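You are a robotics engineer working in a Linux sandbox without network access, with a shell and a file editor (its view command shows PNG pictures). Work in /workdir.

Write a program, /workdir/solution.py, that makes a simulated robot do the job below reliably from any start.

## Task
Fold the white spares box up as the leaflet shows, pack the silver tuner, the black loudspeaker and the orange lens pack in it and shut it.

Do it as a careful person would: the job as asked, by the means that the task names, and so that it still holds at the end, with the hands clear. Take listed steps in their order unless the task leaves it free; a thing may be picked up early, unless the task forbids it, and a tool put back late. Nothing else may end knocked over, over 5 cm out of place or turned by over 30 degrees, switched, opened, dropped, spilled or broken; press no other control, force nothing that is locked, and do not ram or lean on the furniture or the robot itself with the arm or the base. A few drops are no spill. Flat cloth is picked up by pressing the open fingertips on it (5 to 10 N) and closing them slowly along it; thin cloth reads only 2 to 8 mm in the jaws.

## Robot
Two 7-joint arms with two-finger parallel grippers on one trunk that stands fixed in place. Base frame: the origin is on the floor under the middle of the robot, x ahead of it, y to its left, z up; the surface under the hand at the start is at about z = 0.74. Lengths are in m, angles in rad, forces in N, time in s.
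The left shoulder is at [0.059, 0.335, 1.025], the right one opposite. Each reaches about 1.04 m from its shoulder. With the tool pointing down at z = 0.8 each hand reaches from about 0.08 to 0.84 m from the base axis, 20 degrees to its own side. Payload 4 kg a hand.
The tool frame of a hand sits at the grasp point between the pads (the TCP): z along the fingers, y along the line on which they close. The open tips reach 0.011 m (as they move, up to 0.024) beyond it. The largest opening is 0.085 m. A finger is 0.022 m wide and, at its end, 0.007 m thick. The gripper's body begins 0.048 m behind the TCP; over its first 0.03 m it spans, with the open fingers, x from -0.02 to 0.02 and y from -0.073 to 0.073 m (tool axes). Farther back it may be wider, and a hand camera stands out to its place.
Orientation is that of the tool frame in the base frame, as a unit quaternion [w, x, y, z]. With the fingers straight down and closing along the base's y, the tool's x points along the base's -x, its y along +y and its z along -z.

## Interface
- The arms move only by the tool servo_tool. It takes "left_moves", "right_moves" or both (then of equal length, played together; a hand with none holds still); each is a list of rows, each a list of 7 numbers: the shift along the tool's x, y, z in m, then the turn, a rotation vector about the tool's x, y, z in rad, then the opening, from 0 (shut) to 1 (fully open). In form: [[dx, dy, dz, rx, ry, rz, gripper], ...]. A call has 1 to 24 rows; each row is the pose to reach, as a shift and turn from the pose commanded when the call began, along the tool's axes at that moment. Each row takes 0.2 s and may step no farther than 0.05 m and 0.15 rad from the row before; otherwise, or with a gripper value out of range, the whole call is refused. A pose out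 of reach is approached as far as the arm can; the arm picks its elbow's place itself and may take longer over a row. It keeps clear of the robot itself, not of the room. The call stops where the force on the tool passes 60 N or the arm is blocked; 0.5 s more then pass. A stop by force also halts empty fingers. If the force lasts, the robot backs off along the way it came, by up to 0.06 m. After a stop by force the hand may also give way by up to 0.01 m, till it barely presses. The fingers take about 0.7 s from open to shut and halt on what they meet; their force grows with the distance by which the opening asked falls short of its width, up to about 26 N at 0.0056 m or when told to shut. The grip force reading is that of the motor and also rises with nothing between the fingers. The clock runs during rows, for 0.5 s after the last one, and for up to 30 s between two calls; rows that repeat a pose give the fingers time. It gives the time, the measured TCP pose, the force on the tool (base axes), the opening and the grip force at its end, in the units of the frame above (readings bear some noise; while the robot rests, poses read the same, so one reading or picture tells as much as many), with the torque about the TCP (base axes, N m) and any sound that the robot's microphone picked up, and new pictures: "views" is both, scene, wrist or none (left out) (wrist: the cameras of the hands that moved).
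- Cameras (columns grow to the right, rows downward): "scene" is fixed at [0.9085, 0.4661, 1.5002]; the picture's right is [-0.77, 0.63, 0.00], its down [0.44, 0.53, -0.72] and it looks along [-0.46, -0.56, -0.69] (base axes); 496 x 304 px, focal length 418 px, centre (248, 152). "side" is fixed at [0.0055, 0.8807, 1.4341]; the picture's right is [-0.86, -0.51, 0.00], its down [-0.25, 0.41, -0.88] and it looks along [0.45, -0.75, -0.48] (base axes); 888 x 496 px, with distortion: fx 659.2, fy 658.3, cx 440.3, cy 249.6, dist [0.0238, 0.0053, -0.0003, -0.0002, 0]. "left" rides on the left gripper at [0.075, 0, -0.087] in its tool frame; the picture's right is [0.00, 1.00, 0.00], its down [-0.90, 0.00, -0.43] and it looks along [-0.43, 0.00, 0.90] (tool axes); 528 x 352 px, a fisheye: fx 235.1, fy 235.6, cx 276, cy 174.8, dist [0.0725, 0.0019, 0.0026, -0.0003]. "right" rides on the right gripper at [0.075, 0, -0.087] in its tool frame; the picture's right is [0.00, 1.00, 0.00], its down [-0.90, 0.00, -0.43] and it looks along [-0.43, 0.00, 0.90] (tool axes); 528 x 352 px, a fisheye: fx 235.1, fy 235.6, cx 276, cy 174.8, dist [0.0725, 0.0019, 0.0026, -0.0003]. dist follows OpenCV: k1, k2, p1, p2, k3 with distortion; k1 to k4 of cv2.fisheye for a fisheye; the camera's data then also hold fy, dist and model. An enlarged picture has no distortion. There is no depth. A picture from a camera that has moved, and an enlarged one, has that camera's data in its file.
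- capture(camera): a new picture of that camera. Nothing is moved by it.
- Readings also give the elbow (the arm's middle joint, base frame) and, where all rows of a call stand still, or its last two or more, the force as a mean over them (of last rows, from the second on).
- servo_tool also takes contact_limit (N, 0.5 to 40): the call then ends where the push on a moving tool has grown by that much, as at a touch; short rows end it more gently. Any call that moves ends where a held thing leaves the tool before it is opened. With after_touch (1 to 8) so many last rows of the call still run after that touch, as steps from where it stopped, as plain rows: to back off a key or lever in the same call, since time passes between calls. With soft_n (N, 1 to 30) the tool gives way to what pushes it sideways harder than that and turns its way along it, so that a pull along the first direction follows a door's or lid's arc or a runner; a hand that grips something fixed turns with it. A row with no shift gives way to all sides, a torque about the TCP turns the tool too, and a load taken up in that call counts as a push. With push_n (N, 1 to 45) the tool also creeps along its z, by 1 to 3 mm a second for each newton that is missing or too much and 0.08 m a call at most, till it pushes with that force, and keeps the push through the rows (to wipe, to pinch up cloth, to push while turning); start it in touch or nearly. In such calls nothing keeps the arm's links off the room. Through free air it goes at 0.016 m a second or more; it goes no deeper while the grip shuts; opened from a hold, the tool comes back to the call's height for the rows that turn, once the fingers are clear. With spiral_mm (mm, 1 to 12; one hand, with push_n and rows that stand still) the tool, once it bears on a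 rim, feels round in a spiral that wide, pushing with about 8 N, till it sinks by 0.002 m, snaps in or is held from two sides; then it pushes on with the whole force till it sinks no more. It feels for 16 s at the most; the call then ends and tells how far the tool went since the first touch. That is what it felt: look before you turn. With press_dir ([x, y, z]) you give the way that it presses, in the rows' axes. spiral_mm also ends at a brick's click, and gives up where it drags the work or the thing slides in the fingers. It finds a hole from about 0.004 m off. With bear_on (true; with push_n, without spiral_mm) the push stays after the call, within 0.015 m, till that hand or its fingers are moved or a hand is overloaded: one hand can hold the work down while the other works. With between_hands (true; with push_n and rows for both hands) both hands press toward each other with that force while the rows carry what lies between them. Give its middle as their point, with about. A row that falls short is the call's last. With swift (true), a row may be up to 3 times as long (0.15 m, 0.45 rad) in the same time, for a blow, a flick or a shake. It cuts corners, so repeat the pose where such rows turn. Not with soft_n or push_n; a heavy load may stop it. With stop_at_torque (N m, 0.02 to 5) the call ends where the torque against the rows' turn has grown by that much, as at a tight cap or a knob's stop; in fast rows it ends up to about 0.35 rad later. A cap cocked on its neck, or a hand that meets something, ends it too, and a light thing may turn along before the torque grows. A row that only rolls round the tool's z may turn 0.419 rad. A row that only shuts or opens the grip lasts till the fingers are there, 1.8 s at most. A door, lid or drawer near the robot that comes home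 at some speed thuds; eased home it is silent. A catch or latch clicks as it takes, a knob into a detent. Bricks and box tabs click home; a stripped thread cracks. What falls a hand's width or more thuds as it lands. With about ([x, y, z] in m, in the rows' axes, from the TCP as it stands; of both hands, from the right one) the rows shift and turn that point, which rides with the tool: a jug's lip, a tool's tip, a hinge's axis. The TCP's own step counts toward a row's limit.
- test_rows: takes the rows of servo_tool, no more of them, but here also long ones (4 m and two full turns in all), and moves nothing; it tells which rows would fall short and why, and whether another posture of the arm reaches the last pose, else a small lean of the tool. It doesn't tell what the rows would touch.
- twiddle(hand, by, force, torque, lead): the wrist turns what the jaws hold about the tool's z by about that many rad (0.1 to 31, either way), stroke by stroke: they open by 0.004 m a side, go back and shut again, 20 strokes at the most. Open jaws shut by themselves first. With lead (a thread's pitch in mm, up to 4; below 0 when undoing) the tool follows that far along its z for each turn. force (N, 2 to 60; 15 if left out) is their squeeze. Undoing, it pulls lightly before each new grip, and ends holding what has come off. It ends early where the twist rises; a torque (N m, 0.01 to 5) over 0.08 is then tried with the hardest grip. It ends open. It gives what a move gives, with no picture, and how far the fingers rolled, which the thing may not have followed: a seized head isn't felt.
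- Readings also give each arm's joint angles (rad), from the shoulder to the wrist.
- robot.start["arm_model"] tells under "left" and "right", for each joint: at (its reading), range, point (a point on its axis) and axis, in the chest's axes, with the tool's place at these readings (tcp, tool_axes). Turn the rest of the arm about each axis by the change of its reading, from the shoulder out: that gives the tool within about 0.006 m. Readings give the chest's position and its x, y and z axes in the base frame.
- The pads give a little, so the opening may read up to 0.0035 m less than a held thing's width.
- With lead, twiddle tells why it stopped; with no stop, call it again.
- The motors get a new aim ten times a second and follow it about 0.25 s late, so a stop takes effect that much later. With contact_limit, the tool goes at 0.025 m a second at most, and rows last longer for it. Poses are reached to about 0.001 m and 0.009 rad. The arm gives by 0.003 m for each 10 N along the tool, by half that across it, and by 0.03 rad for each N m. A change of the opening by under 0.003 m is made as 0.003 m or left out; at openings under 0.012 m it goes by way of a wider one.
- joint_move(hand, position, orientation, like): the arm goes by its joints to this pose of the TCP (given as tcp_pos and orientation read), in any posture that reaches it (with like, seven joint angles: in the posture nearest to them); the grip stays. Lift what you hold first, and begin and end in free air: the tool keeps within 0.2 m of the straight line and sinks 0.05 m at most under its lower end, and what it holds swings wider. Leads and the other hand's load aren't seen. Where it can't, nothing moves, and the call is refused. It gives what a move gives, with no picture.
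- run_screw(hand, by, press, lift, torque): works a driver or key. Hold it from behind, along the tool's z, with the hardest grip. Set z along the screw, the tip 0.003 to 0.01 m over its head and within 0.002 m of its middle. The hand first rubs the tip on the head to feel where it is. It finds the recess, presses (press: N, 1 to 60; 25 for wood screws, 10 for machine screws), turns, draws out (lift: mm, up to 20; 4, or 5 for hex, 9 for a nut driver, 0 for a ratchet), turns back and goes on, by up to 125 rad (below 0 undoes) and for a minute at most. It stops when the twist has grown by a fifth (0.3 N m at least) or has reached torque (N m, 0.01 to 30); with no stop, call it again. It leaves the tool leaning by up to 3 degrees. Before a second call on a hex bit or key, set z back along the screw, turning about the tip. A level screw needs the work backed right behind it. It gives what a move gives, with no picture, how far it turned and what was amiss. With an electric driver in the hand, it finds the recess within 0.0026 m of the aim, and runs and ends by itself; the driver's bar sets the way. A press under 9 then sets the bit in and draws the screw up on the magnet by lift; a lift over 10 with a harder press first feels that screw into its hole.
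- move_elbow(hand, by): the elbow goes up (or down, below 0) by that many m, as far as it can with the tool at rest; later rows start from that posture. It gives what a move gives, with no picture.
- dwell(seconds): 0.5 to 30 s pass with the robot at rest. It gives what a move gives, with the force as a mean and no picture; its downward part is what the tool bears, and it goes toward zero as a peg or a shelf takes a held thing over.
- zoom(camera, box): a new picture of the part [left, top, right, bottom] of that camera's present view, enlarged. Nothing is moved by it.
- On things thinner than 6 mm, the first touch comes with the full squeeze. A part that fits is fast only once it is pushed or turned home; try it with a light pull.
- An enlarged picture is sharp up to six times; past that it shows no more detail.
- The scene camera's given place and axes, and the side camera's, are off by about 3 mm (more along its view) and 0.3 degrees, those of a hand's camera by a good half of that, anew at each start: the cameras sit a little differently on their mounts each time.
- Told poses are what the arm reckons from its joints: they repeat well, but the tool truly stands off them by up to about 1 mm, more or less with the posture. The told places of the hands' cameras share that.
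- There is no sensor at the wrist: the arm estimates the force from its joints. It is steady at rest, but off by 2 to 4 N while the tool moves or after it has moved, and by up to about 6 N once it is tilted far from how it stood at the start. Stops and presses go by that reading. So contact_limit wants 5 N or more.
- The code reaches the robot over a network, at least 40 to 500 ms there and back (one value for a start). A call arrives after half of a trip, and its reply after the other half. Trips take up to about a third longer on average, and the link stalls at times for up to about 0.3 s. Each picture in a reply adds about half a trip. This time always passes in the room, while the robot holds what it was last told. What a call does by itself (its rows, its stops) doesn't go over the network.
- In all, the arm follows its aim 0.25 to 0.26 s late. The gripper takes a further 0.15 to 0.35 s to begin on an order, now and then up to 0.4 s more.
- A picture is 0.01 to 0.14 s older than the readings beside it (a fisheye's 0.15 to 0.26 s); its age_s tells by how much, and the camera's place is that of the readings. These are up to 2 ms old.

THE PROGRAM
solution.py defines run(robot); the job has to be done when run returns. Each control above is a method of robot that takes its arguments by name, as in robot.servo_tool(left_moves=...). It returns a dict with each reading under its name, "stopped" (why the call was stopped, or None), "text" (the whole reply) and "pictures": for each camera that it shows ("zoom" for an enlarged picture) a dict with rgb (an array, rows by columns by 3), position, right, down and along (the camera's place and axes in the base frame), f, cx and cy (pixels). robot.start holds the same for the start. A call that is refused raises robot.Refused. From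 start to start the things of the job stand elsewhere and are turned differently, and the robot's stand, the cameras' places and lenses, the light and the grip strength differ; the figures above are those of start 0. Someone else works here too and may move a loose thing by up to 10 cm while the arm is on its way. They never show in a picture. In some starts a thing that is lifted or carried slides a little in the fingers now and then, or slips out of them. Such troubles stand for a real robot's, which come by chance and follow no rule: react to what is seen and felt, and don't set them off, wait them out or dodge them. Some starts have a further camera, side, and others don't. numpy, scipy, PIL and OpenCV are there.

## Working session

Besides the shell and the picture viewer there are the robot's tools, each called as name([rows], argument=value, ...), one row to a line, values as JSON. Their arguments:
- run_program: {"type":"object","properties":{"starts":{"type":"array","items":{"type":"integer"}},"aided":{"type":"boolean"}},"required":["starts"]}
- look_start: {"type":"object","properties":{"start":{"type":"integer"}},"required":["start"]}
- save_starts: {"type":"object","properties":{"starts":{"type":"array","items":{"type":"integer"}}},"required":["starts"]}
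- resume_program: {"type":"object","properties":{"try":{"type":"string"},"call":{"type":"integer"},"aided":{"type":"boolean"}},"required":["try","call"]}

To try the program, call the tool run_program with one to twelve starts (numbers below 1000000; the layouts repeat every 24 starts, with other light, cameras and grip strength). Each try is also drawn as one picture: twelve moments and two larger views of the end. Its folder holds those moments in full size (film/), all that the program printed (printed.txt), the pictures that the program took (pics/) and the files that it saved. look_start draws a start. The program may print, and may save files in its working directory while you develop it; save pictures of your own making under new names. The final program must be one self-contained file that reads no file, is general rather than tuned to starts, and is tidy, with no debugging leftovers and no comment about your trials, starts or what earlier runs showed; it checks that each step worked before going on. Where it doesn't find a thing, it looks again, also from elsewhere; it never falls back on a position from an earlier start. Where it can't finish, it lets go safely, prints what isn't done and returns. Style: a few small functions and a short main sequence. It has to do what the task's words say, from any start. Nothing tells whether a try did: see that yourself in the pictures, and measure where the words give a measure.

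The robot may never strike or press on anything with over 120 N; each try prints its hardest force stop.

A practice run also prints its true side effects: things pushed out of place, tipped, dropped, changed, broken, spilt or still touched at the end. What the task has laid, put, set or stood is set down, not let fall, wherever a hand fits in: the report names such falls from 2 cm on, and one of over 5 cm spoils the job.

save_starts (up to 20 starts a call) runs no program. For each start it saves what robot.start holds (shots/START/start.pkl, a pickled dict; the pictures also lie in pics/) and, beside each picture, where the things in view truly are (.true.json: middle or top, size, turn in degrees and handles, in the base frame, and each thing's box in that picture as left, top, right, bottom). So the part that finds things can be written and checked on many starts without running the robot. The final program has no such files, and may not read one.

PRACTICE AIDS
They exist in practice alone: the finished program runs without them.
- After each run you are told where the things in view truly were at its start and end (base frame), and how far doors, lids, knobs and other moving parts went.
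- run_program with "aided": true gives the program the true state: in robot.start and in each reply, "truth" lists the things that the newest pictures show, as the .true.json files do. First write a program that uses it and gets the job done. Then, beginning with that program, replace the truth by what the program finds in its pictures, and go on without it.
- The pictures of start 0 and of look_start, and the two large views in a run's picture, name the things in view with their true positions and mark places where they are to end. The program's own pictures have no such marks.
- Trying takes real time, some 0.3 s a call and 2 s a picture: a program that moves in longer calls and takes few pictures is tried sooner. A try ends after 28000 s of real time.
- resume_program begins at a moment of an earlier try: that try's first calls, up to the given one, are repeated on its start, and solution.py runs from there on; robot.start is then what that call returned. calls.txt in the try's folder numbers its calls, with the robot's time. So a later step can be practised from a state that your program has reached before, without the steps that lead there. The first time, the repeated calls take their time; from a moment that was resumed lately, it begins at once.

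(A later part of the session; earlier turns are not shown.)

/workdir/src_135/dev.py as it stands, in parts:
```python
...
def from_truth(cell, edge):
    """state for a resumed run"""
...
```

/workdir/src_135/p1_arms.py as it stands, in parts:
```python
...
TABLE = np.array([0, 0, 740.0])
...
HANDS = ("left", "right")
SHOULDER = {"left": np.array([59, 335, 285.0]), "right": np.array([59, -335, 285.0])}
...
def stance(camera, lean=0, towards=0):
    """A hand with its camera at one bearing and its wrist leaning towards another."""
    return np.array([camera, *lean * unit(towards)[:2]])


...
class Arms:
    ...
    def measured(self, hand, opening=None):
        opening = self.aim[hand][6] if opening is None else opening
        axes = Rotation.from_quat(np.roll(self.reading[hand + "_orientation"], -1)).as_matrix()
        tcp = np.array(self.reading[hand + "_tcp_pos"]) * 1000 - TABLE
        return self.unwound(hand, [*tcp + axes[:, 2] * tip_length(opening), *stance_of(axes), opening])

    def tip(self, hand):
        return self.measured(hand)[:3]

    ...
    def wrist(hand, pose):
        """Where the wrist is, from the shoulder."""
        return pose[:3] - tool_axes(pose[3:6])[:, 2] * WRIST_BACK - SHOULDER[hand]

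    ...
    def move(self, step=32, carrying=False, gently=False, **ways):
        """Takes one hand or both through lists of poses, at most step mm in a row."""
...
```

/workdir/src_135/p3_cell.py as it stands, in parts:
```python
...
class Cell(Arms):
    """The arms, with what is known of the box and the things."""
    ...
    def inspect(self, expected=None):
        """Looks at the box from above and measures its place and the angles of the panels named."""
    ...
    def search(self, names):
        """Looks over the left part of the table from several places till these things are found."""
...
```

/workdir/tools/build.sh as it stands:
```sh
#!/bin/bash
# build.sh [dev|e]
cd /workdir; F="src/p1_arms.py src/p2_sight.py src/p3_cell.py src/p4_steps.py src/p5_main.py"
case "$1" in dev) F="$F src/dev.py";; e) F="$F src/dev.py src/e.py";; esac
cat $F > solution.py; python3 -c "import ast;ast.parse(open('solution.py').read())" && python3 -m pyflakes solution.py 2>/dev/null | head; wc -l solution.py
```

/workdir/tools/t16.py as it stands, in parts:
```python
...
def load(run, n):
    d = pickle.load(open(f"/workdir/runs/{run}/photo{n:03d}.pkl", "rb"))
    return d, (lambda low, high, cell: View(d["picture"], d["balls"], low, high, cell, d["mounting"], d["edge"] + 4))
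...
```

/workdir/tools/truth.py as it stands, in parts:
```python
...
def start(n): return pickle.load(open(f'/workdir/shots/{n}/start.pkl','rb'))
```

```bash
cd /workdir && cat src/dev.py; ls runs/135_start93/pics | tail -20; ls runs | grep -E "start(21|45|69|93)$"
```

```text
# ---- dev overlay
import sys as _sys, time as _time
_LOG = open("log.txt", "w")
def log(*a, both=False):
    print(*a, file=_LOG); _LOG.flush()
    if both: print(*a)
class Spy:
    def __init__(s, robot):
        s._r = robot; s.start = robot.start; s.Refused = robot.Refused; s.n = 0; s.T = {}; s.fresh = set(); s.note(robot.start); s.time = robot.start.get("time", 0)
    def note(s, r):
        s.fresh = set(); s.time = r.get("time", getattr(s, "time", 0))
        for t in r.get("truth") or []:
            n = t["name"].replace("white spares box", "").strip() or "box"
            n = n.replace("right ", "near ").replace("left ", "far ").replace("lid wing", "wing").replace("lid flap", "flap")
            s.T[n] = t; s.fresh.add(n)
    def __getattr__(s, name):
        def f(**k):
            r = getattr(s._r, name)(**k); s.n += 1; s.note(r)
            if name == "servo_tool":
                for l in r["text"].split("\n"):
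                    if l.strip() and not l.startswith(("stops so", "time", "left_", "right_", "chest", "left joints", "right joints")): log("   >", l[:200])
            return r
        return f
def _short(n): return "".join(w[0] for w in n.split()).upper()
def _true_place(spy):
    A, B = [], []
    for n, p in {"box": (0, 0), "near side": (86.5, 0), "far side": (-86.5, 0), "front wall": (0, -81.5), "back wall": (0, 81.5)}.items():
        if n in spy.fresh and (n == "box" or "pivot" in spy.T[n]):
            A.append(p); B.append(np.array(spy.T[n].get("pivot", spy.T[n]["centre"])[:2]) * 1000)
    if len(A) < 3: return None
    A, B = np.array(A, float), np.array(B); a, b = A - A.mean(0), B - B.mean(0)
    yaw = np.degrees(np.arctan2((a[:, 0] * b[:, 1] - a[:, 1] * b[:, 0]).sum(), (a * b).sum()))
    return Place(*(B.mean(0) - turn(UP, yaw)[:2, :2] @ A.mean(0)), yaw % 360)
_said = {}
def show(cell, tag):
    spy = cell.robot; out = f"[{spy.n}] {spy.time:.0f}s {tag}: "
    pl = cell.place if "x" in cell.box else WORLD
    for h in HANDS:
        out += f"{h[0].upper()}{np.round(pl.local(cell.tip(h))).astype(int).tolist()}F{np.round(cell.force(h) @ turn(UP, pl.yaw)).astype(int).tolist()}w{cell.width(h):.0f}" + (f"g{cell.reading[h + '_grip_force']:.0f} " if cell.width(h) > 2 and cell.reading[h + '_grip_force'] > 3 else " ")
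    ey = cell.reading["right_elbow"][1] * 1000
    if ey < -585: out += f"ELBOW{ey:.0f} "
    for h in HANDS:
        if cell.reading[h + "_joint angles"][1] < 0.03: out += f"J2{h[0]}{cell.reading[h + '_joint angles'][1]:.2f} "
    if "box" in spy.fresh:
        b = spy.T["box"]; out += f"box{np.round(pl.local(np.array(b['centre']) * 1000 - TABLE)).astype(int).tolist()}y{wrap(b['yaw'] - pl.yaw):.0f}t{b['tilt']} "
    for n, t in spy.T.items():
        if "now" in t and n in spy.fresh and abs(t["now"] - _said.get(n, 0)) > 1.5:
            _said[n] = t["now"]; out += f"{_short(n)}={t['now']:.0f} "
    log(out.replace(", ", ","))
def _wrap(cls, name, after):
    old = getattr(cls, name)
    def f(self, *a, **k):
        fr = _sys._getframe(1); tag = f"{fr.f_code.co_name}:{fr.f_lineno}"
        try: r = old(self, *a, **k)
        except Exception as e:
            show(self, tag + " EXC " + str(e)[:60]); raise
        after(self, tag, r, *a, **k); return r
    setattr(cls, name, f)
_wrap(Arms, "move", lambda c, tag, r, *a, **k: show(c, tag))
_wrap(Arms, "wait", lambda c, tag, r, *a, **k: show(c, tag))
_k = [0]
def _after_fit(c, tag, r, photo, guesses, steps):
    s, q = r; spy = c.robot; tp = _true_place(spy)
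    out = f"[{spy.n}] FIT {tag} q{q:.2f} at {s['x']:.1f},{s['y']:.1f},{s['yaw']:.1f} "
    if tp: out += f"err {s['x'] - tp.x:.1f},{s['y'] - tp.y:.1f},{wrap(s['yaw'] - tp.yaw):.1f} "
    if "z" in steps: out += f"z{s['z']:.1f} "
    for n in steps:
        if n in PANELS: out += f"{_short(n)} {s[n]:.0f}" + (f"({spy.T[n]['now']:.0f}) " if n in spy.fresh else " ")
    log(out)
    eye = photo(*WHOLE_TABLE, 8).eye; G = np.vstack([on_ground(eye, f) for f in box_faces(s)])
    v = photo(G.min(0) - 45, G.max(0) + 45, 1.0); m = v.outline(box_faces(s)); rim = m > cv2.erode(m, np.ones((3, 3)))
    a = np.uint8(np.clip(v.rgb[..., ::-1], 0, 255)); b = np.uint8(127 + 127 * v.card())[..., None].repeat(3, 2); a[rim] = b[rim] = (0, 0, 255)
    cv2.imwrite(f"fit{spy.n:03d}.png", np.hstack([i.transpose(1, 0, 2)[::-1, ::-1] for i in (a, b)]))
_wrap(Cell, "fit_box", _after_fit)
def _after_thing(c, tag, s, photo, name, guess):
    t = c.robot.T.get(name); out = f"[{c.robot.n}] THING {name} guess {guess['x']:.0f},{guess['y']:.0f} "
    if s: out += f"at {s['x']:.0f},{s['y']:.0f},{s['yaw']:.0f} "
    if t: out += f"err {s['x'] - t['centre'][0] * 1000:.1f},{s['y'] - t['centre'][1] * 1000:.1f},{wrap(s['yaw'] - t['yaw'], 180):.0f}" if s else f"true {t['centre']}"
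    log(out)
_wrap(Cell, "fit_thing", _after_thing)
_init = Cell.__init__
def _new_init(self, robot): _init(self, Spy(robot))
Cell.__init__ = _new_init
def from_truth(cell, edge):
    """state for a resumed run"""
    cell.edge = edge; cell.end = -700; spy = cell.robot; seen = set()
    for cam in ("scene", "left", "right"): spy.capture(camera=cam); seen |= spy.fresh
    spy.fresh = seen; tp = _true_place(spy)
    cell.box.update(x=tp.x, y=tp.y, yaw=tp.yaw, **{n: spy.T[n]["now"] for n in PANELS if n in spy.T and "now" in spy.T[n]})
    for n in PANELS:
        if n == "back wall" and n not in spy.T: cell.box[n] = 24
        elif n not in spy.T and n != "base":
            twin = n.replace("near", "FAR").replace("far", "near").replace("FAR", "far")
            cell.box[n] = cell.box[twin] if twin in spy.T else 90 if cell.box["front wall"] > 80 else 0
    for h in HANDS:
        if cell.aim[h][6] < 3: cell.aim[h] = cell.measured(h, 0)
    cell.home = cell.place
    log("resumed", {k: round(v) for k, v in cell.box.items()})
import pickle as _pickle
def _photo(self, hand):
    picture = self.robot.capture(camera=hand)["pictures"][hand]
    balls, mounting = self.bulk(), tool_axes(self.measured(hand)[3:6]) @ self.mounting[hand]
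    spy = self.robot; tp = _true_place(spy)
    _pickle.dump(dict(picture={k: v for k, v in picture.items()}, balls=balls, mounting=mounting, box=dict(self.box), things=dict(self.things), edge=self.edge, hand=hand, caller=_sys._getframe(1).f_code.co_name,
                      truth={n: spy.T[n] for n in spy.T}, fresh=set(spy.fresh), place=tp and (tp.x, tp.y, tp.yaw)), open(f"photo{spy.n:03d}.pkl", "wb"))
    return lambda low, high, cell: View(picture, balls, low, high, cell, mounting, self.edge + 4)
Cell.photo = _photo
333_right.json
333_right.png
341_right.json
341_right.png
344_right.json
344_right.png
349_right.json
349_right.png
353_right.json
353_right.png
360_right.json
360_right.png
362_right.json
362_right.png
369_right.json
369_right.png
373_right.json
373_right.png
376_right.json
376_right.png
105_start45
125_start69
135_start93
```

```bash
cd /workdir && cat src/p2_sight.py
```

```text
# ---------------------------------------------------------------- the box and the things

def mirrored(outline):
    return outline + [(-x, y) for x, y in reversed(outline)]


# name: parent, a point of the crease, bearing away from the crease, outline on the flat blank
PANELS = {
    "base": (None, (0, 0), 0, mirrored([(86.5, -81.5), (86.5, 81.5)])),
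    "front wall": ("base", (0, -81.5), -90, mirrored([(88, -81.5), (88, -130.5)])),
    "wall top": ("front wall", (0, -130.5), -90, mirrored([(86, -130.5), (85, -137.4)])),
    "inner wall": ("wall top", (0, -137.4), -90,
                   mirrored([(84, -137.4), (81, -183.5), (63, -183.5), (61, -188.7), (33, -188.7), (31, -183.5)])),
    "back wall": ("base", (0, 81.5), 90, mirrored([(87, 81.5), (87, 130.5)])),
    "lid": ("back wall", (0, 130.5), 90, mirrored([(83.5, 130.5), (83.5, 283.6)])),
    "flap": ("lid", (0, 283.6), 90, mirrored([(78, 283.6), (66, 324)])),
}
SIGN = {"near": 1, "far": -1}
for side, sign in SIGN.items():
    for name, parent, crease, bearing, outline in (
            ("side", "base", (86.5, 0), 0, [(86.5, -80), (135.7, -80), (135.7, 80), (86.5, 80)]),
            ("front ear", side + " side", (0, -78.3), -90,
             [(89.5, -78.3), (134, -78.3), (134, -119), (124, -139), (89.5, -139)]),
            ("back ear", side + " side", (0, 78.3), 90,
             [(89.5, 78.3), (134.5, 78.3), (134.5, 115), (124, 135), (89.5, 135)]),
            ("wing", "lid", (82, 0), 0,
             [(82, 138), (90, 140), (100, 145), (112, 158), (124, 180), (124, 260), (82, 276)])):
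        PANELS[f"{side} {name}"] = (parent, (sign * crease[0], crease[1]), 90 + sign * (bearing - 90),
                                    [(sign * x, y) for x, y in outline])
HALF_CARD = 1.4
COLOUR_WEIGHTS = np.float32([1, 0.3, 0.3])
LEAST_SHARE = {"orange": 0.15, "black": 0.55, "silver": 0.6}  # glare may whiten much of a thing

# name: length, width and height of the body; where it goes in the box
THINGS = {
    "silver tuner": ((52, 38, 17), (0, 41)),
    "black loudspeaker": ((70, 32, 19), (-32, -18)),
    "orange lens pack": ((56, 40, 20), (38, -18)),
}


def folded(angles):
    """For each panel, the map from the flat blank to the box's frame."""
    maps = {None: (np.eye(3), UP * HALF_CARD)}
    for name, (parent, crease, bearing, _) in PANELS.items():
        (outer, shift), point = maps[parent], np.array([*crease, 0.0])
        own = turn(unit(bearing - 90), angles[name]) if angles.get(name) else np.eye(3)
        maps[name] = (outer @ own, outer @ (point - own @ point) + shift)
    return maps


def on_panel(name, point, angles):
    """A point of the blank (z counts from the middle of the card) in the box's frame."""
    axes, shift = folded(angles)[name]
    return axes @ point + shift


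def place_of(state):
    return Place(state["x"], state["y"], state["yaw"])


def located(point):
    return {"x": float(point[0]), "y": float(point[1])}


def apart(one, other):
    return np.hypot(one["x"] - other["x"], one["y"] - other["y"])


def box_faces(state):
    maps, place = folded(state), place_of(state)
    spin, origin = turn(UP, place.yaw), place.world(UP * state.get("z", 0))
    return [(outline @ maps[name][0][:, :2].T + maps[name][1]) @ spin.T + origin
            for name, (*_, outline) in PANELS.items()]


def block_faces(state):
    """The faces of a thing, its top first."""
    corners = np.array([[x, y, z] for x in (-0.5, 0.5) for y in (-0.5, 0.5) for z in (0, 1)]) * state["size"]
    corners = place_of(state).world(corners + UP * state["z"])
    return [corners[list(face)] for face in ((1, 3, 7, 5), (0, 1, 3, 2), (4, 5, 7, 6), (0, 1, 5, 4), (2, 3, 7, 6))]


def top_edges(state):
    top = block_faces(state)[0]
    return [top[[corner - 1, corner]] for corner in range(4)]


# ---------------------------------------------------------------- sight

def on_ground(eye, points):
    """Where the lines of sight through the points meet the table."""
    return eye[:2] + (points[:, :2] - eye[:2]) * eye[2] / np.maximum(eye[2] - points[:, 2:], eye[2] / 3)


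class View:
    """A hand camera's picture, laid out on a patch of the table's plane."""

    def __init__(self, picture, balls, low, high, cell, mounting=0, edge=0):
        self.eye = np.array(picture["position"]) * 1000 - TABLE + mounting
        self.low, self.cell = np.array(low, float), cell
        self.x, self.y = np.meshgrid(*(np.arange(a, b, cell, dtype=np.float32) for a, b in zip(low, high)))
        rays = (np.dstack([self.x, self.y, 0 * self.x]) - self.eye).astype(np.float32)
        rays /= np.linalg.norm(rays, axis=2, keepdims=True)
        right, down, along = (rays @ np.float32(picture[axis]) for axis in ("right", "down", "along"))
        off_axis = np.arccos(np.clip(along, -1, 1 - 1e-7))
        fisheye = off_axis * (1 + sum(k * off_axis ** (2 * n + 2) for n, k in enumerate(picture["dist"])))
        bent = fisheye / np.sin(off_axis)
        u, v = picture["cx"] - 0.5 + picture["f"] * bent * right, picture["cy"] - 0.5 + picture["fy"] * bent * down
        rows, columns = picture["rgb"].shape[:2]
        self.rgb = cv2.remap(picture["rgb"].astype(np.float32), np.float32(u), np.float32(v), cv2.INTER_LINEAR) + 1
        self.seen = (u > 1) & (u < columns - 2) & (v > 1) & (v < rows - 2) & (off_axis < 1.02) & (self.x > edge)
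        for centre, radius in balls:
            distance = np.linalg.norm(centre - self.eye)
            if distance > radius + 12:
                self.seen &= rays @ np.float32(centre - self.eye) < np.sqrt(distance ** 2 - radius ** 2)
        self.red, self.blue = self.rgb[..., 0], np.log(self.rgb[..., 2] / self.rgb[..., 0])
        lit = self.seen & (self.rgb[..., 2] > 60)
        if lit.sum() < 500:
            raise Trouble("the table is out of sight")
        table = lit & (abs(self.blue - np.percentile(self.blue[lit], 88)) < 0.07)
        self.warmth = np.median(self.blue[table]) - self.blue
        self.light = self.red / np.median(self.red[table])

    def foreign(self):
        """+1 where the colour is not the table's, -1 where it is."""
        return np.clip(np.maximum((self.warmth - 0.14) / 0.07, (self.red - 218) / 15), -1, 1)

    def card(self):
        """+1 where there is white card, -1 where there is table, 0 where neither shows."""
        return self.sharpened(self.foreign() * self.seen)

    def solid(self):
        """+1 where something lies on the table, -1 where the table is bare."""
        return np.maximum(self.foreign(), np.clip((0.4 - self.light) / 0.1, -1, 1)) * self.seen

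    def room(self, point):
        """How far the table is bare round the point, up to 70."""
        taken = cv2.morphologyEx(np.uint8(self.solid() > 0.5), cv2.MORPH_OPEN, np.ones((2, 2))) > 0
        return np.hypot(self.x - point[0], self.y - point[1])[taken].min(initial=70)

    def coloured(self, colour):
        """+1 where something of that colour lies, -1 where the table is bare."""
        orange = self.warmth + np.log(self.rgb[..., 1] / self.rgb[..., 2]) > 0.72
        black = self.light * np.exp(-self.warmth) < 0.72
        own = {"orange": orange, "black": black & ~orange, "silver": ~black & ~orange}[colour]
        return np.minimum(self.solid(), own)

    def shows(self, colour, faces):
        """Whether the faces outline a thing of that colour, rather than part of something larger."""
        outline = self.outline(faces) > 0
        body, own = outline & self.seen, self.coloured(colour) > 0
        if body.sum() < 0.7 * outline.sum() or self.agreement(self.solid(), faces) < 0.42:
            return False
        _, patches = cv2.connectedComponents(np.uint8(own))
        colours = (name for name, least in LEAST_SHARE.items() if (self.coloured(name)[body] > 0).mean() > least)
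        return next(colours, None) == colour and np.isin(patches, patches[body & own]).sum() < 1.7 * outline.sum()

    def edges(self):
        """How sharply the colour changes in each cell."""
        return cv2.morphologyEx(np.log(cv2.blur(self.rgb, (2, 2))), cv2.MORPH_GRADIENT, np.ones((3, 3))).max(axis=2)

    def sharpened(self, rough):
        """Rough evidence, with its borders moved to halfway between the colours on either side."""
        def brush(size):
            return cv2.getStructuringElement(cv2.MORPH_ELLIPSE, (int(size / self.cell) | 1,) * 2)

        def nearby(core):
            size = (int(16 / self.cell) | 1,) * 2
            weight = cv2.blur(np.float32(core), size)
            return cv2.blur(self.rgb * core[..., None], size) / np.maximum(weight, 1e-6)[..., None], weight > 0.02

        inside, outside = cv2.erode(np.uint8(rough > 0.3), brush(10)), cv2.erode(np.uint8(rough < -0.3), brush(4))
        (front, has_front), (back, has_back) = nearby(inside), nearby(outside)
        contrast = (front - back) * COLOUR_WEIGHTS
        share = ((self.rgb - back) * contrast).sum(axis=2) / np.maximum(((front - back) * contrast).sum(axis=2), 1)
        unlike_both = (rough > 0.3) & (share < 0)
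        border = has_front & has_back & (inside == 0) & self.seen & ~unlike_both
        return np.where(border, np.clip(2 * share - 1, -1, 1), rough)

    def outline(self, faces):
        """The cells that the faces hide from the camera."""
        mask = np.zeros(self.x.shape, np.uint8)
        for face in faces:
            cv2.fillPoly(mask, [np.int32((on_ground(self.eye, face) - self.low) / self.cell * 16)], 1, shift=4)
        return mask

    def fit(self, evidence, faces, state, steps):
        """Changes the entries of the state named in steps till the faces cover the evidence best."""
        def score(trial):
            mask = self.outline(faces(trial))
            return cv2.mean(evidence, mask)[0] * cv2.countNonZero(mask)

        evidence, best = np.float32(evidence), None
        for scale in (1, 1 / 2, 1 / 4, 1 / 8, 1 / 16):
            best, better = score(state), True
            while better:
                better = False
                for key, sense in ((key, sense) for key in steps for sense in (1, -1)):
                    trial = {**state, key: state[key] + sense * scale * steps[key]}
                    if key in PANELS and trial[key] < (-60 if "ear" in key else 0):
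                        continue
                    value = score(trial)
                    if value > best + 2:
                        state, best, better = trial, value, True
        return state, best

    def agreement(self, evidence, faces):
        """How well the rim of the faces' outline parts evidence inside from none outside: 1 at best."""
        mask = self.outline(faces)
        brush = np.ones((int(12 / self.cell) | 1,) * 2, np.uint8)
        inside, outside = (mask > cv2.erode(mask, brush)) & self.seen, (cv2.dilate(mask, brush) > mask) & self.seen
        if min(inside.sum(), outside.sum()) * self.cell ** 2 < 300:
            return 0.0
        return float(evidence[inside].mean() - evidence[outside].mean()) / 2


def table_bounds(views):
    """The x of the table's near edge, and the y to which it is seen to reach on the right."""
    blue = sum((view.foreign() < -0.5) & view.seen & (view.light > 0.5) for view in views)
    share = blue.sum(axis=0) / np.maximum(sum(view.seen for view in views).sum(axis=0), 30)
    cell, x, y = views[0].cell, views[0].x[0], views[0].y[:, 0]
    rise = np.convolve(share, np.repeat([1, -1], int(20 / cell)), "same")
    return float(x[np.argmax(rise)] - cell / 2), float(y[np.argmax((blue > 0).sum(axis=1) * cell > 100)])


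def likely_places(view, evidence, faces, state, yaws, margin=20):
    """For each yaw, the state moved to where the evidence lies in the faces and not round them; the best first."""
    found, evidence, middle = [], np.float32(evidence), np.array([view.x.mean(), view.y.mean()], float)
    for yaw in yaws:
        shape = faces({**state, **located(middle), "yaw": yaw})
        mask = view.outline(shape)
        rim = cv2.dilate(mask, np.ones((int(2 * margin / view.cell) | 1,) * 2, np.uint8))
        scores = cv2.filter2D(evidence, -1, np.float32(2.0 * mask - rim), borderType=cv2.BORDER_CONSTANT)
        best = np.unravel_index(np.argmax(scores), scores.shape)
        shift = ([view.x[best], view.y[best]] - middle) * (1 - np.vstack(shape)[:, 2].mean() / view.eye[2])
        found.append((scores[best], {**state, **located(middle + shift), "yaw": yaw}))
    return [state for _, state in sorted(found, key=lambda pair: -pair[0])]
```

```bash
cd /workdir && cat > src/e.py <<'EOF'
def run(robot):
    print(robot.start["text"][:1500])
    cell = Cell(robot); from_truth(cell, 350)
    print({k: round(v) for k, v in cell.box.items()})
    for h in HANDS: print(h, np.round(cell.measured(h)), np.round(cell.wrist(h, cell.measured(h)) + SHOULDER[h]), cell.reading[h + "_elbow"], cell.reading[h + "_joint angles"])
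    cell.robot.capture(camera="scene")
EOF
sh tools/build.sh e; python3 - <<'EOF'
import json,glob
for f in sorted(glob.glob('/workdir/runs/135_start93/pics/*right.json'))[-16:]:
    d=json.load(open(f)); print(f[-14:], {k:d[k] for k in d if k in('position','along','time')})
EOF
```

```text
1373 solution.py
294_right.json {'position': [0.5163, -0.1037, 1.0609], 'along': [-0.3042, 0.0043, -0.9526]}
304_right.json {'position': [0.5756, -0.3695, 1.0514], 'along': [-0.4266, 0.1638, -0.8895]}
311_right.json {'position': [0.5755, -0.3695, 1.0514], 'along': [-0.4264, 0.1637, -0.8896]}
317_right.json {'position': [0.5169, -0.1038, 1.0617], 'along': [-0.3027, 0.0032, -0.9531]}
319_right.json {'position': [0.5169, -0.1037, 1.0617], 'along': [-0.3028, 0.0032, -0.953]}
327_right.json {'position': [0.5175, -0.0537, 1.0611], 'along': [-0.3023, 0.0002, -0.9532]}
333_right.json {'position': [0.5164, -0.0536, 1.0615], 'along': [-0.2976, 0.0005, -0.9547]}
341_right.json {'position': [0.5175, -0.1311, 1.0608], 'along': [-0.3005, -0.0005, -0.9538]}
344_right.json {'position': [0.5175, -0.1311, 1.0608], 'along': [-0.3004, -0.0004, -0.9539]}
349_right.json {'position': [0.4937, -0.115, 1.06], 'along': [-0.3169, 0.0481, -0.9472]}
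353_right.json {'position': [0.4937, -0.1151, 1.0601], 'along': [-0.3168, 0.0481, -0.9473]}
360_right.json {'position': [0.4955, -0.1081, 1.0595], 'along': [-0.3139, 0.0442, -0.9485]}
362_right.json {'position': [0.4963, -0.1077, 1.0599], 'along': [-0.3135, 0.0442, -0.9486]}
369_right.json {'position': [0.5187, -0.019, 1.0615], 'along': [-0.3029, 0.0001, -0.953]}
373_right.json {'position': [0.521, -0.0225, 1.0598], 'along': [-0.3259, 0.0059, -0.9455]}
376_right.json {'position': [0.5204, -0.0216, 1.0603], 'along': [-0.3222, -0.0011, -0.9466]}
```

resume_program(try="135_start93", call=290, aided=true)

```text
start 93: the program ran to its end; ended at 647 s after 4 calls; force stops 0; side effects: sb box flap is still touched; picture: runs/136_start93/film.png
truly, at the start (base frame, m): white spares box middle [0.553, -0.108, 0.741], turned -166.0 degrees; silver tuner middle [0.447, 0.189, 0.748], turned 74.0 degrees; white spares box inside top [0.553, -0.11, 0.743], turned -166.0 degrees; black loudspeaker middle [0.66, 0.108, 0.749], turned 68.0 degrees; orange lens pack middle [0.591, 0.275, 0.75], turned -152.0 degrees; white spares box right back ear middle [0.471, -0.238, 0.741], turned to 0.0 degrees (shut 90.0, open 0.0); white spares box back wall middle [0.579, -0.211, 0.741], turned to -0.0 degrees (shut 90.0, open 0.0); white spares box right side middle [0.445, -0.136, 0.741], turned to 0.0 degrees (shut 90.0, open 0.0); white spares box right lid wing middle [0.507, -0.337, 0.741], turned to 0.0 degrees (shut 90.0, open 0.0); white spares box lid middle [0.604, -0.309, 0.741], turned to 0.0 degrees (shut 90.0, open 0.0); white spares box left back ear middle [0.686, -0.184, 0.741], turned to 0.0 degrees (shut 90.0, open 0.0); white spares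 box right front ear middle [0.419, -0.032, 0.741], turned to -0.0 degrees (shut 90.0, open 0.0); white spares box left side middle [0.661, -0.081, 0.741], turned to 0.0 degrees (shut 90.0, open 0.0); white spares box front wall middle [0.527, -0.005, 0.741], turned to -0.0 degrees (shut 90.0, open 0.0); white spares box left lid wing middle [0.702, -0.288, 0.741], turned to 0.0 degrees (shut 90.0, open 0.0); black panel frame middle [0.466, 0.465, 0.744], turned -90.0 degrees
truly, at the end (base frame, m): white spares box middle [0.507, 0.036, 0.741], turned 180.0 degrees; silver tuner middle [0.514, -0.002, 0.751], turned 0.0 degrees; white spares box inside top [0.507, 0.034, 0.743], turned 180.0 degrees; black loudspeaker middle [0.538, 0.056, 0.752], turned -1.0 degrees; orange lens pack middle [0.471, 0.056, 0.753], turned 180.0 degrees; white spares box lid flap middle [0.507, -0.228, 0.855], turned to 52.9 degrees (shut 90.0, open 0.0); white spares box wall top middle [0.508, 0.115, 0.79], turned to 92.6 degrees (shut 90.0, open 0.0); white spares box front wall middle [0.508, 0.118, 0.766], turned to 89.4 degrees (shut 90.0, open 0.0); white spares box inner wall middle [0.508, 0.111, 0.766], turned to 86.6 degrees (shut 90.0, open 0.0); white spares box lid middle [0.507, -0.157, 0.8], turned to -0.7 degrees (shut 90.0, open 0.0); white spares box left front ear middle [0.565, 0.114, 0.766], turned to 89.6 degrees (shut 90.0, open 0.0); white spares box right front ear middle [0.451, 0.115, 0.766], turned to 89.6 degrees (shut 90.0, open 0.0); white spares box left lid wing middle [0.586, -0.151, 0.818], turned to 99.7 degrees (shut 90.0, open 0.0); white spares box right lid wing middle [0.428, -0.151, 0.818], turned to 99.1 degrees (shut 90.0, open 0.0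); white spares box left side middle [0.594, 0.036, 0.766], turned to 90.5 degrees (shut 90.0, open 0.0); white spares box right side middle [0.421, 0.036, 0.766], turned to 90.3 degrees (shut 90.0, open 0.0)
truly, parts that move: white spares box right back ear turns from 90 (shut) to 0 (open) degrees: 0 at the start, -77.7 to 169.6 on the way, 88 at the end; white spares box back wall turns from 90 (shut) to 0 (open) degrees: -0 at the start, -2.1 to 77.2 on the way, 23.8 at the end; white spares box right side turns from 90 (shut) to 0 (open) degrees: 0 at the start, 0 to 160.7 on the way, 90.3 at the end; white spares box right lid wing turns from 90 (shut) to 0 (open) degrees: 0 at the start, 0 to 168.4 on the way, 99.1 at the end; white spares box lid turns from 90 (shut) to 0 (open) degrees: 0 at the start, -1.2 to 0.9 on the way, -0.7 at the end; white spares box left back ear turns from 90 (shut) to 0 (open) degrees: 0 at the start, -78.8 to 168.6 on the way, 88 at the end; white spares box right front ear turns from 90 (shut) to 0 (open) degrees: -0 at the start, -77.7 to 167.6 on the way, 89.6 at the end; white spares box left side turns from 90 (shut) to 0 (open) degrees: 0 at the start, 0 to 161.2 on the way, 90.5 at the end
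time: 644.6
left_tcp_pos: [0.5094, 0.1427, 0.8522]
left_orientation: [0.152, 0.688, 0.693, -0.152]
left_contact_force: [1.6, -0.5, 0.6]
left_torque: [0.15, 0.11, -0.09]
left_gripper_width: 0.0
left_grip_force: 27.8
left_joint angles: [-0.066, 0.642, -0.284, 1.791, -0.408, 0.7, -1.424]
left_elbow: [0.309, 0.352, 1.363]
right_tcp_pos: [0.5122, -0.2485, 0.8433]
right_orientation: [-0.462, 0.886, 0.018, 0.007]
right_contact_force: [-5.0, -0.2, 0.5]
right_torque: [-0.06, -0.45, -0.86]
right_gripper_width: 0.0
right_grip_force: 30.0
right_joint angles: [-0.859, 1.107, -0.852, 1.702, -0.236, 0.859, 0.482]
right_elbow: [0.2982, -0.618, 1.218]
left joints allow a turn about the tool's z of: [5.76, -2.094]
right joints allow a turn about the tool's z of: [4.189, -3.665]
chest position: [0.0, -0.0, 1.0248]
chest axes: [[1.0, 0.0, 0.0], [0.0, 1.0, 0.0], [0.0, 0.0, 1.0]]
hardest press of base, trunk or arm so far: 84 N
stops so far: 1
{'base': 0, 'front wall': 89, 'wall top': 93, 'inner wall': 87, 'back wall': 24, 'lid': -1, 'flap': 53, 'near side': 90, 'near front ear': 90, 'near back ear': 90, 'near wing': 99, 'far side': 90, 'far front ear': 90, 'far back ear': 90, 'far wing': 100, 'x': 507, 'y': 36, 'yaw': 180}
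left [509. 132.  90. 450.  -0.  25.   0.] [509. 273. 393.] [0.309, 0.352, 1.363] [-0.066, 0.642, -0.284, 1.791, -0.408, 0.7, -1.424]
right [ 512. -229.   89.  362.    0.  -55.    0.] [ 514. -502.  281.] [0.2982, -0.618, 1.218] [-0.859, 1.107, -0.852, 1.702, -0.236, 0.859, 0.482]
```

```bash
cd /workdir && grep -l "hardest press" runs/*/log.txt | tr '\n' ' '; echo; for f in runs/1[0-3]*/log.txt; do m=$(grep -o "ELBOW-[0-9]*" $f | sort -u | tail -1); [ -n "$m" ] && echo "$f $m $(grep "$m" $f | head -1 | cut -d' ' -f3)"; done
```

```text
runs/092_start10/log.txt 
runs/100_start28/log.txt ELBOW-637 shut:1023:
runs/100_start31/log.txt ELBOW-666 shut:1023:
runs/100_start32/log.txt ELBOW-636 shut:1023:
runs/100_start33/log.txt ELBOW-606 shut:1023:
runs/100_start35/log.txt ELBOW-660 shut:1023:
runs/100_start37/log.txt ELBOW-642 shut:1023:
runs/105_start38/log.txt ELBOW-596 shut:1042:
runs/105_start39/log.txt ELBOW-642 shut:1042:
runs/105_start42/log.txt ELBOW-602 shut:1042:
runs/105_start45/log.txt ELBOW-633 shut:1042:
runs/105_start46/log.txt ELBOW-621 shut:1042:
runs/106_start28/log.txt ELBOW-636 shut:1048:
runs/110_start28/log.txt ELBOW-635 shut:1060:
runs/111_start29/log.txt ELBOW-665 shut:1060:
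runs/111_start34/log.txt ELBOW-590 shut:1060:
runs/111_start40/log.txt ELBOW-642 shut:1060:
runs/111_start41/log.txt ELBOW-640 shut:1060:
runs/111_start47/log.txt ELBOW-673 shut:1060:
runs/121_start48/log.txt ELBOW-661 shut:1083:
runs/121_start49/log.txt ELBOW-664 shut:1083:
runs/121_start50/log.txt ELBOW-652 shut:1083:
runs/121_start51/log.txt ELBOW-659 shut:1083:
runs/121_start52/log.txt ELBOW-638 shut:1083:
runs/121_start67/log.txt ELBOW-639 shut:1083:
runs/123_start53/log.txt ELBOW-670 shut:1086:
runs/123_start54/log.txt ELBOW-643 shut:1086:
runs/123_start55/log.txt ELBOW-658 shut:1086:
runs/123_start56/log.txt ELBOW-632 shut:1086:
runs/123_start57/log.txt ELBOW-607 shut:1086:
runs/123_start58/log.txt ELBOW-589 shut:1086:
runs/130_start72/log.txt ELBOW-669 shut:1100:
runs/130_start73/log.txt ELBOW-657 shut:1100:
runs/130_start74/log.txt ELBOW-659 shut:1100:
runs/130_start75/log.txt ELBOW-669 shut:1100:
runs/130_start76/log.txt ELBOW-648 shut:1100:
runs/130_start77/log.txt ELBOW-671 shut:1100:
runs/130_start78/log.txt ELBOW-656 shut:1100:
runs/130_start92/log.txt ELBOW-586 shut:1100:
```

View /workdir/runs/136_start93/film/11_647s.png

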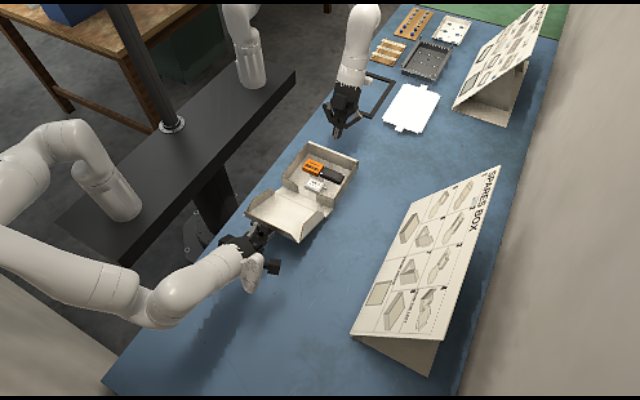

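```bash
cd /workdir && cat > src/e.py <<'EOF'
def el(cell, tag):
    h = "right"
    print(tag, "tip", np.round(cell.tip(h)), "wrist", np.round(cell.wrist(h, cell.measured(h)) + SHOULDER[h]), "elbow", np.round(np.array(cell.reading[h + "_elbow"]) * 1000 - TABLE), np.round(cell.reading[h + "_joint angles"], 2).tolist())
def run(robot):
    cell = Cell(robot); from_truth(cell, 350)
    el(cell, "start")
    P = cell.place
    def tour():
        for pose in (P.pose([0, 335, 150], stance(-180, 25, 90)), P.pose([0, 300, 150], stance(-180, 45, 90)), P.pose([0, 250, 190], stance(-180, 58, 90)), P.pose([0, 335, 200], stance(-180, 25, 90))):
            cell.move(right=[pose]); el(cell, "  ")
    tour()
    for by in (0.03, 0.1):
        r = cell.robot.move_elbow(hand="right", by=by); cell.reading = r; print(r["text"][:200].split("time")[0]); el(cell, f"up{by}")
        tour()
    tour()
EOF
sh tools/build.sh e
```

```text
1382 solution.py
```

resume_program(try="135_start93", call=287, aided=true)

```text
start 93: the program ran to its end; ended at 669 s after 21 calls; force stops 0; side effects: none; picture: runs/137_start93/film.png
truly, at the start (base frame, m): white spares box middle [0.553, -0.108, 0.741], turned -166.0 degrees; silver tuner middle [0.447, 0.189, 0.748], turned 74.0 degrees; white spares box inside top [0.553, -0.11, 0.743], turned -166.0 degrees; black loudspeaker middle [0.66, 0.108, 0.749], turned 68.0 degrees; orange lens pack middle [0.591, 0.275, 0.75], turned -152.0 degrees; white spares box right back ear middle [0.471, -0.238, 0.741], turned to 0.0 degrees (shut 90.0, open 0.0); white spares box back wall middle [0.579, -0.211, 0.741], turned to -0.0 degrees (shut 90.0, open 0.0); white spares box right side middle [0.445, -0.136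, 0.741], turned to 0.0 degrees (shut 90.0, open 0.0); white spares box right lid wing middle [0.507, -0.337, 0.741], turned to 0.0 degrees (shut 90.0, open 0.0); white spares box lid middle [0.604, -0.309, 0.741], turned to 0.0 degrees (shut 90.0, open 0.0); white spares box left back ear middle [0.686, -0.184, 0.741], turned to 0.0 degrees (shut 90.0, open 0.0); white spares box right front ear middle [0.419, -0.032, 0.741], turned to -0.0 degrees (shut 90.0, open 0.0); white spares box left side middle [0.661, -0.081, 0.741], turned to 0.0 degrees (shut 90.0, open 0.0); white spares box front wall middle [0.527, -0.005, 0.741], turned to -0.0 degrees (shut 90.0, open 0.0); white spares box left lid wing middle [0.702, -0.288, 0.741], turned to 0.0 degrees (shut 90.0, open 0.0); black panel frame middle [0.466, 0.465, 0.744], turned -90.0 degrees
truly, at the end (base frame, m): white spares box middle [0.507, 0.036, 0.741], turned 180.0 degrees; silver tuner middle [0.514, -0.002, 0.751], turned 0.0 degrees; white spares box inside top [0.507, 0.034, 0.743], turned 180.0 degrees; black loudspeaker middle [0.538, 0.056, 0.752], turned -1.0 degrees; orange lens pack middle [0.471, 0.056, 0.753], turned 180.0 degrees; white spares box wall top middle [0.508, 0.115, 0.79], turned to 92.6 degrees (shut 90.0, open 0.0); white spares box front wall middle [0.508, 0.118, 0.766], turned to 89.4 degrees (shut 90.0, open 0.0); white spares box inner wall middle [0.508, 0.111, 0.766], turned to 86.6 degrees (shut 90.0, open 0.0); white spares box right front ear middle [0.451, 0.115, 0.766], turned to 89.6 degrees (shut 90.0, open 0.0); white spares box left front ear middle [0.565, 0.114, 0.766], turned to 89.6 degrees (shut 90.0, open 0.0); white spares box lid flap middle [0.507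, -0.236, 0.84], turned to 52.9 degrees (shut 90.0, open 0.0); white spares box right side middle [0.421, 0.036, 0.766], turned to 90.3 degrees (shut 90.0, open 0.0); white spares box left side middle [0.594, 0.036, 0.766], turned to 90.5 degrees (shut 90.0, open 0.0); white spares box lid middle [0.507, -0.161, 0.791], turned to -0.9 degrees (shut 90.0, open 0.0); white spares box right lid wing middle [0.428, -0.157, 0.809], turned to 99.2 degrees (shut 90.0, open 0.0); white spares box left lid wing middle [0.586, -0.157, 0.809], turned to 99.7 degrees (shut 90.0, open 0.0)
truly, parts that move: white spares box right back ear turns from 90 (shut) to 0 (open) degrees: 0 at the start, -77.7 to 169.6 on the way, 88 at the end; white spares box back wall turns from 90 (shut) to 0 (open) degrees: -0 at the start, -2.1 to 77.2 on the way, 23.8 at the end; white spares box right side turns from 90 (shut) to 0 (open) degrees: 0 at the start, 0 to 160.7 on the way, 90.3 at the end; white spares box right lid wing turns from 90 (shut) to 0 (open) degrees: 0 at the start, 0 to 168.4 on the way, 99.2 at the end; white spares box lid turns from 90 (shut) to 0 (open) degrees: 0 at the start, -1.2 to 0.9 on the way, -0.9 at the end; white spares box left back ear turns from 90 (shut) to 0 (open) degrees: 0 at the start, -78.8 to 168.6 on the way, 88 at the end; white spares box right front ear turns from 90 (shut) to 0 (open) degrees: -0 at the start, -77.7 to 167.6 on the way, 89.6 at the end; white spares box left side turns from 90 (shut) to 0 (open) degrees: 0 at the start, 0 to 161.2 on the way, 90.5 at the end
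start tip [458. -54. 200.] wrist [411. -54. 530.] elbow [ 235. -278.  664.] [0.32, 0.46, -0.5, 1.62, 0.36, 1.04, -0.94]
   tip [ 506. -299.  150.] wrist [ 505. -441.  452.] elbow [ 247. -495.  624.] [-0.69, 0.64, -0.7, 1.7, -0.05, 0.97, 0.12]
   tip [ 506. -264.  150.] wrist [ 506. -501.  385.] elbow [ 259. -573.  565.] [-0.86, 0.85, -0.83, 1.7, -0.22, 0.97, 0.33]
   tip [ 506. -215.  190.] wrist [ 507. -497.  368.] elbow [ 262. -601.  536.] [-0.91, 0.94, -0.95, 1.71, -0.33, 0.98, 0.36]
   tip [ 506. -298.  199.] wrist [ 507. -440.  502.] elbow [ 227. -484.  639.] [-0.72, 0.58, -0.74, 1.62, -0.06, 1.1, 0.08]

up0.03 tip [ 506. -298.  199.] wrist [ 507. -440.  502.] elbow [ 231. -441.  653.] [-0.55, 0.51, -0.46, 1.62, -0.24, 1.13, 0.24]
   tip [ 506. -298.  149.] wrist [ 506. -440.  451.] elbow [ 254. -453.  638.] [-0.54, 0.58, -0.44, 1.7, -0.23, 0.99, 0.28]
   tip [ 506. -264.  150.] wrist [ 507. -500.  386.] elbow [ 271. -526.  592.] [-0.73, 0.76, -0.58, 1.7, -0.44, 1.03, 0.52]
   tip [ 506. -214.  191.] wrist [ 507. -497.  368.] elbow [ 274. -551.  572.] [-0.78, 0.83, -0.68, 1.71, -0.57, 1.07, 0.58]
   tip [ 506. -299.  200.] wrist [ 506. -443.  502.] elbow [ 230. -445.  652.] [-0.56, 0.52, -0.48, 1.62, -0.24, 1.12, 0.24]

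up0.1 tip [ 506. -299.  200.] wrist [ 506. -442.  502.] elbow [ 234. -420.  657.] [-0.45, 0.49, -0.3, 1.63, -0.32, 1.15, 0.32]
   tip [ 506. -299.  149.] wrist [ 507. -440.  452.] elbow [ 257. -430.  643.] [-0.44, 0.56, -0.3, 1.7, -0.32, 1.01, 0.37]
   tip [ 507. -264.  150.] wrist [ 508. -500.  386.] elbow [ 279. -499.  602.] [-0.64, 0.72, -0.43, 1.7, -0.54, 1.08, 0.61]
   tip [ 507. -214.  190.] wrist [ 505. -498.  367.] elbow [ 282. -523.  586.] [-0.7, 0.78, -0.53, 1.72, -0.69, 1.13, 0.68]
   tip [ 506. -299.  200.] wrist [ 507. -441.  502.] elbow [ 233. -423.  657.] [-0.46, 0.49, -0.33, 1.63, -0.31, 1.14, 0.31]
   tip [ 506. -298.  149.] wrist [ 508. -441.  451.] elbow [ 258. -434.  641.] [-0.46, 0.56, -0.32, 1.7, -0.31, 1.01, 0.36]
   tip [ 506. -264.  150.] wrist [ 505. -500.  386.] elbow [ 276. -504.  601.] [-0.66, 0.73, -0.45, 1.71, -0.53, 1.06, 0.6]
   tip [ 507. -214.  190.] wrist [ 506. -497.  366.] elbow [ 281. -528.  583.] [-0.71, 0.79, -0.55, 1.72, -0.67, 1.12, 0.66]
   tip [ 506. -299.  200.] wrist [ 506. -441.  502.] elbow [ 232. -427.  656.] [-0.48, 0.49, -0.35, 1.63, -0.3, 1.14, 0.3]
```

```bash
cd /workdir && python3 - <<'EOF'
import glob,re
frame={0:365,1:415,2:315,3:315,4:415,5:315,6:415,7:315,8:365,9:415,10:465,11:365,12:415,13:415,14:415,15:265,16:315,17:365,18:465,19:365,20:465,21:465,22:415,23:265}
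for f in sorted(glob.glob('runs/1[0-3]*/log.txt')):
    n=int(re.search(r'start(\d+)',f)[1]); wall=frame[n%24]-1155
    worst={}
    for l in open(f):
        m=re.search(r'\] \d+s (\w+):\d+.*ELBOW(-\d+)',l)
        if m: worst[m[1]]=min(worst.get(m[1],0),int(m[2]))
    if worst: print(f[5:-8],n%24,wall,{k:v-wall for k,v in worst.items()})
EOF
```

```text
100_start28 4 -740 {'shut': 103}
100_start31 7 -840 {'raise_back': 207, 'shut': 174}
100_start32 8 -790 {'shut': 154}
100_start33 9 -740 {'shut': 134}
100_start35 11 -790 {'raise_back': 178, 'shut': 130}
100_start37 13 -740 {'raise_back': 151, 'shut': 98}
105_start38 14 -740 {'shut': 144}
105_start39 15 -890 {'raise_back': 298, 'shut': 248}
105_start42 18 -690 {'shut': 88}
105_start45 21 -690 {'shut': 57}
105_start46 22 -740 {'shut': 119}
106_start28 4 -740 {'shut': 104}
110_start28 4 -740 {'shut': 105}
111_start29 5 -840 {'raise_back': 212, 'shut': 175}
111_start34 10 -690 {'shut': 100}
111_start40 16 -840 {'raise_back': 243, 'shut': 198}
111_start41 17 -790 {'shut': 150}
111_start47 23 -890 {'raise_back': 255, 'shut': 217}
121_start48 0 -790 {'raise_back': 193, 'shut': 129}
121_start49 1 -740 {'raise_back': 112, 'shut': 76}
121_start50 2 -840 {'raise_back': 213, 'shut': 188}
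121_start51 3 -840 {'raise_back': 213, 'shut': 181}
121_start52 4 -740 {'shut': 102}
121_start67 19 -790 {'raise_back': 189, 'shut': 151}
123_start53 5 -840 {'raise_back': 203, 'shut': 170}
123_start54 6 -740 {'shut': 97}
123_start55 7 -840 {'raise_back': 218, 'shut': 182}
123_start56 8 -790 {'shut': 158}
123_start57 9 -740 {'shut': 133}
123_start58 10 -690 {'shut': 101}
130_start72 0 -790 {'raise_back': 187, 'shut': 121}
130_start73 1 -740 {'raise_back': 131, 'shut': 83}
130_start74 2 -840 {'raise_back': 210, 'shut': 181}
130_start75 3 -840 {'raise_back': 212, 'shut': 171}
130_start76 4 -740 {'shut': 92}
130_start77 5 -840 {'raise_back': 207, 'shut': 169}
130_start78 6 -740 {'shut': 84}
130_start92 20 -690 {'shut': 104}
137_start93 21 -690 {'tour': 89}
```

```bash
cd /workdir; cat > src/e.py <<'EOF'
def run(robot):
    cell = Cell(robot); from_truth(cell, 350); cell.end = -690
    cell.box.update({"back wall": 23, "lid": 0, "flap": 52, "near wing": 98, "far wing": 98})
    for _ in range(3):
        cell.inspect({"back wall": 88, "lid": 92, "flap": 88})
        print({k: round(v) for k, v in cell.box.items() if k in ("x", "y", "yaw", "back wall", "lid", "flap")})
EOF
sh tools/build.sh e
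```

```text
1373 solution.py
```

resume_program(try="135_start93", call=290, aided=true)

```text
start 93: the program ran to its end; ended at 667 s after 13 calls; force stops 0; side effects: none; picture: runs/138_start93/film.png
truly, at the start (base frame, m): white spares box middle [0.553, -0.108, 0.741], turned -166.0 degrees; silver tuner middle [0.447, 0.189, 0.748], turned 74.0 degrees; white spares box inside top [0.553, -0.11, 0.743], turned -166.0 degrees; black loudspeaker middle [0.66, 0.108, 0.749], turned 68.0 degrees; orange lens pack middle [0.591, 0.275, 0.75], turned -152.0 degrees; white spares box right back ear middle [0.471, -0.238, 0.741], turned to 0.0 degrees (shut 90.0, open 0.0); white spares box back wall middle [0.579, -0.211, 0.741], turned to -0.0 degrees (shut 90.0, open 0.0); white spares box right side middle [0.445, -0.136, 0.741], turned to 0.0 degrees (shut 90.0, open 0.0); white spares box right lid wing middle [0.507, -0.337, 0.741], turned to 0.0 degrees (shut 90.0, open 0.0); white spares box lid middle [0.604, -0.309, 0.741], turned to 0.0 degrees (shut 90.0, open 0.0); white spares box left back ear middle [0.686, -0.184, 0.741], turned to 0.0 degrees (shut 90.0, open 0.0); white spares box right front ear middle [0.419, -0.032, 0.741], turned to -0.0 degrees (shut 90.0, open 0.0); white spares box left side middle [0.661, -0.081, 0.741], turned to 0.0 degrees (shut 90.0, open 0.0); white spares box front wall middle [0.527, -0.005, 0.741], turned to -0.0 degrees (shut 90.0, open 0.0); white spares box left lid wing middle [0.702, -0.288, 0.741], turned to 0.0 degrees (shut 90.0, open 0.0); black panel frame middle [0.466, 0.465, 0.744], turned -90.0 degrees
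truly, at the end (base frame, m): white spares box middle [0.503, 0.059, 0.741], turned 172.0 degrees; silver tuner middle [0.504, 0.02, 0.751], turned -8.0 degrees; white spares box inside top [0.503, 0.057, 0.743], turned 172.0 degrees; black loudspeaker middle [0.536, 0.074, 0.752], turned -8.0 degrees; orange lens pack middle [0.469, 0.083, 0.753], turned 172.0 degrees; white spares box right lid wing middle [0.399, -0.121, 0.809], turned to 99.1 degrees (shut 90.0, open 0.0); white spares box lid flap middle [0.466, -0.211, 0.84], turned to 53.0 degrees (shut 90.0, open 0.0); white spares box lid middle [0.476, -0.136, 0.791], turned to -0.9 degrees (shut 90.0, open 0.0); white spares box left lid wing middle [0.555, -0.143, 0.809], turned to 99.6 degrees (shut 90.0, open 0.0); white spares box right back ear middle [0.434, -0.011, 0.766], turned to 88.0 degrees (shut 90.0, open 0.0); small diffuser middle [0.646, 0.455, 0.761], turned -90.0 degrees; black panel frame middle [0.466, 0.465, 0.744], turned -90.0 degrees; white spares box back wall middle [0.489, -0.044, 0.751], turned to 23.8 degrees (shut 90.0, open 0.0); plate rest middle [0.646, 0.455, 0.75], turned -90.0 degrees; white spares box wall top middle [0.513, 0.137, 0.79], turned to 92.6 degrees (shut 90.0, open 0.0); white spares box left back ear middle [0.55, -0.027, 0.766], turned to 88.0 degrees (shut 90.0, open 0.0)
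truly, parts that move: white spares box right back ear turns from 90 (shut) to 0 (open) degrees: 0 at the start, 0 to 88 on the way, 88 at the end; white spares box back wall turns from 90 (shut) to 0 (open) degrees: -0 at the start, -0 to 46.8 on the way, 23.8 at the end; white spares box right side turns from 90 (shut) to 0 (open) degrees: 0 at the start, 0 to 90.3 on the way, 90.3 at the end; white spares box right lid wing turns from 90 (shut) to 0 (open) degrees: 0 at the start, 0 to 99.2 on the way, 99.1 at the end; white spares box lid turns from 90 (shut) to 0 (open) degrees: 0 at the start, -0.9 to 2.9 on the way, -0.9 at the end; white spares box left back ear turns from 90 (shut) to 0 (open) degrees: 0 at the start, 0 to 88 on the way, 88 at the end; white spares box right front ear turns from 90 (shut) to 0 (open) degrees: -0 at the start, -0 to -0 on the way, -0 at the end; white spares box left side turns from 90 (shut) to 0 (open) degrees: 0 at the start, 0 to 90.5 on the way, 90.5 at the end
{'back wall': 16, 'lid': 12, 'flap': 43, 'x': 504, 'y': 60, 'yaw': 172}
{'back wall': 21, 'lid': 3, 'flap': 48, 'x': 503, 'y': 60, 'yaw': 172}
{'back wall': 22, 'lid': 2, 'flap': 46, 'x': 504, 'y': 60, 'yaw': 172}
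```

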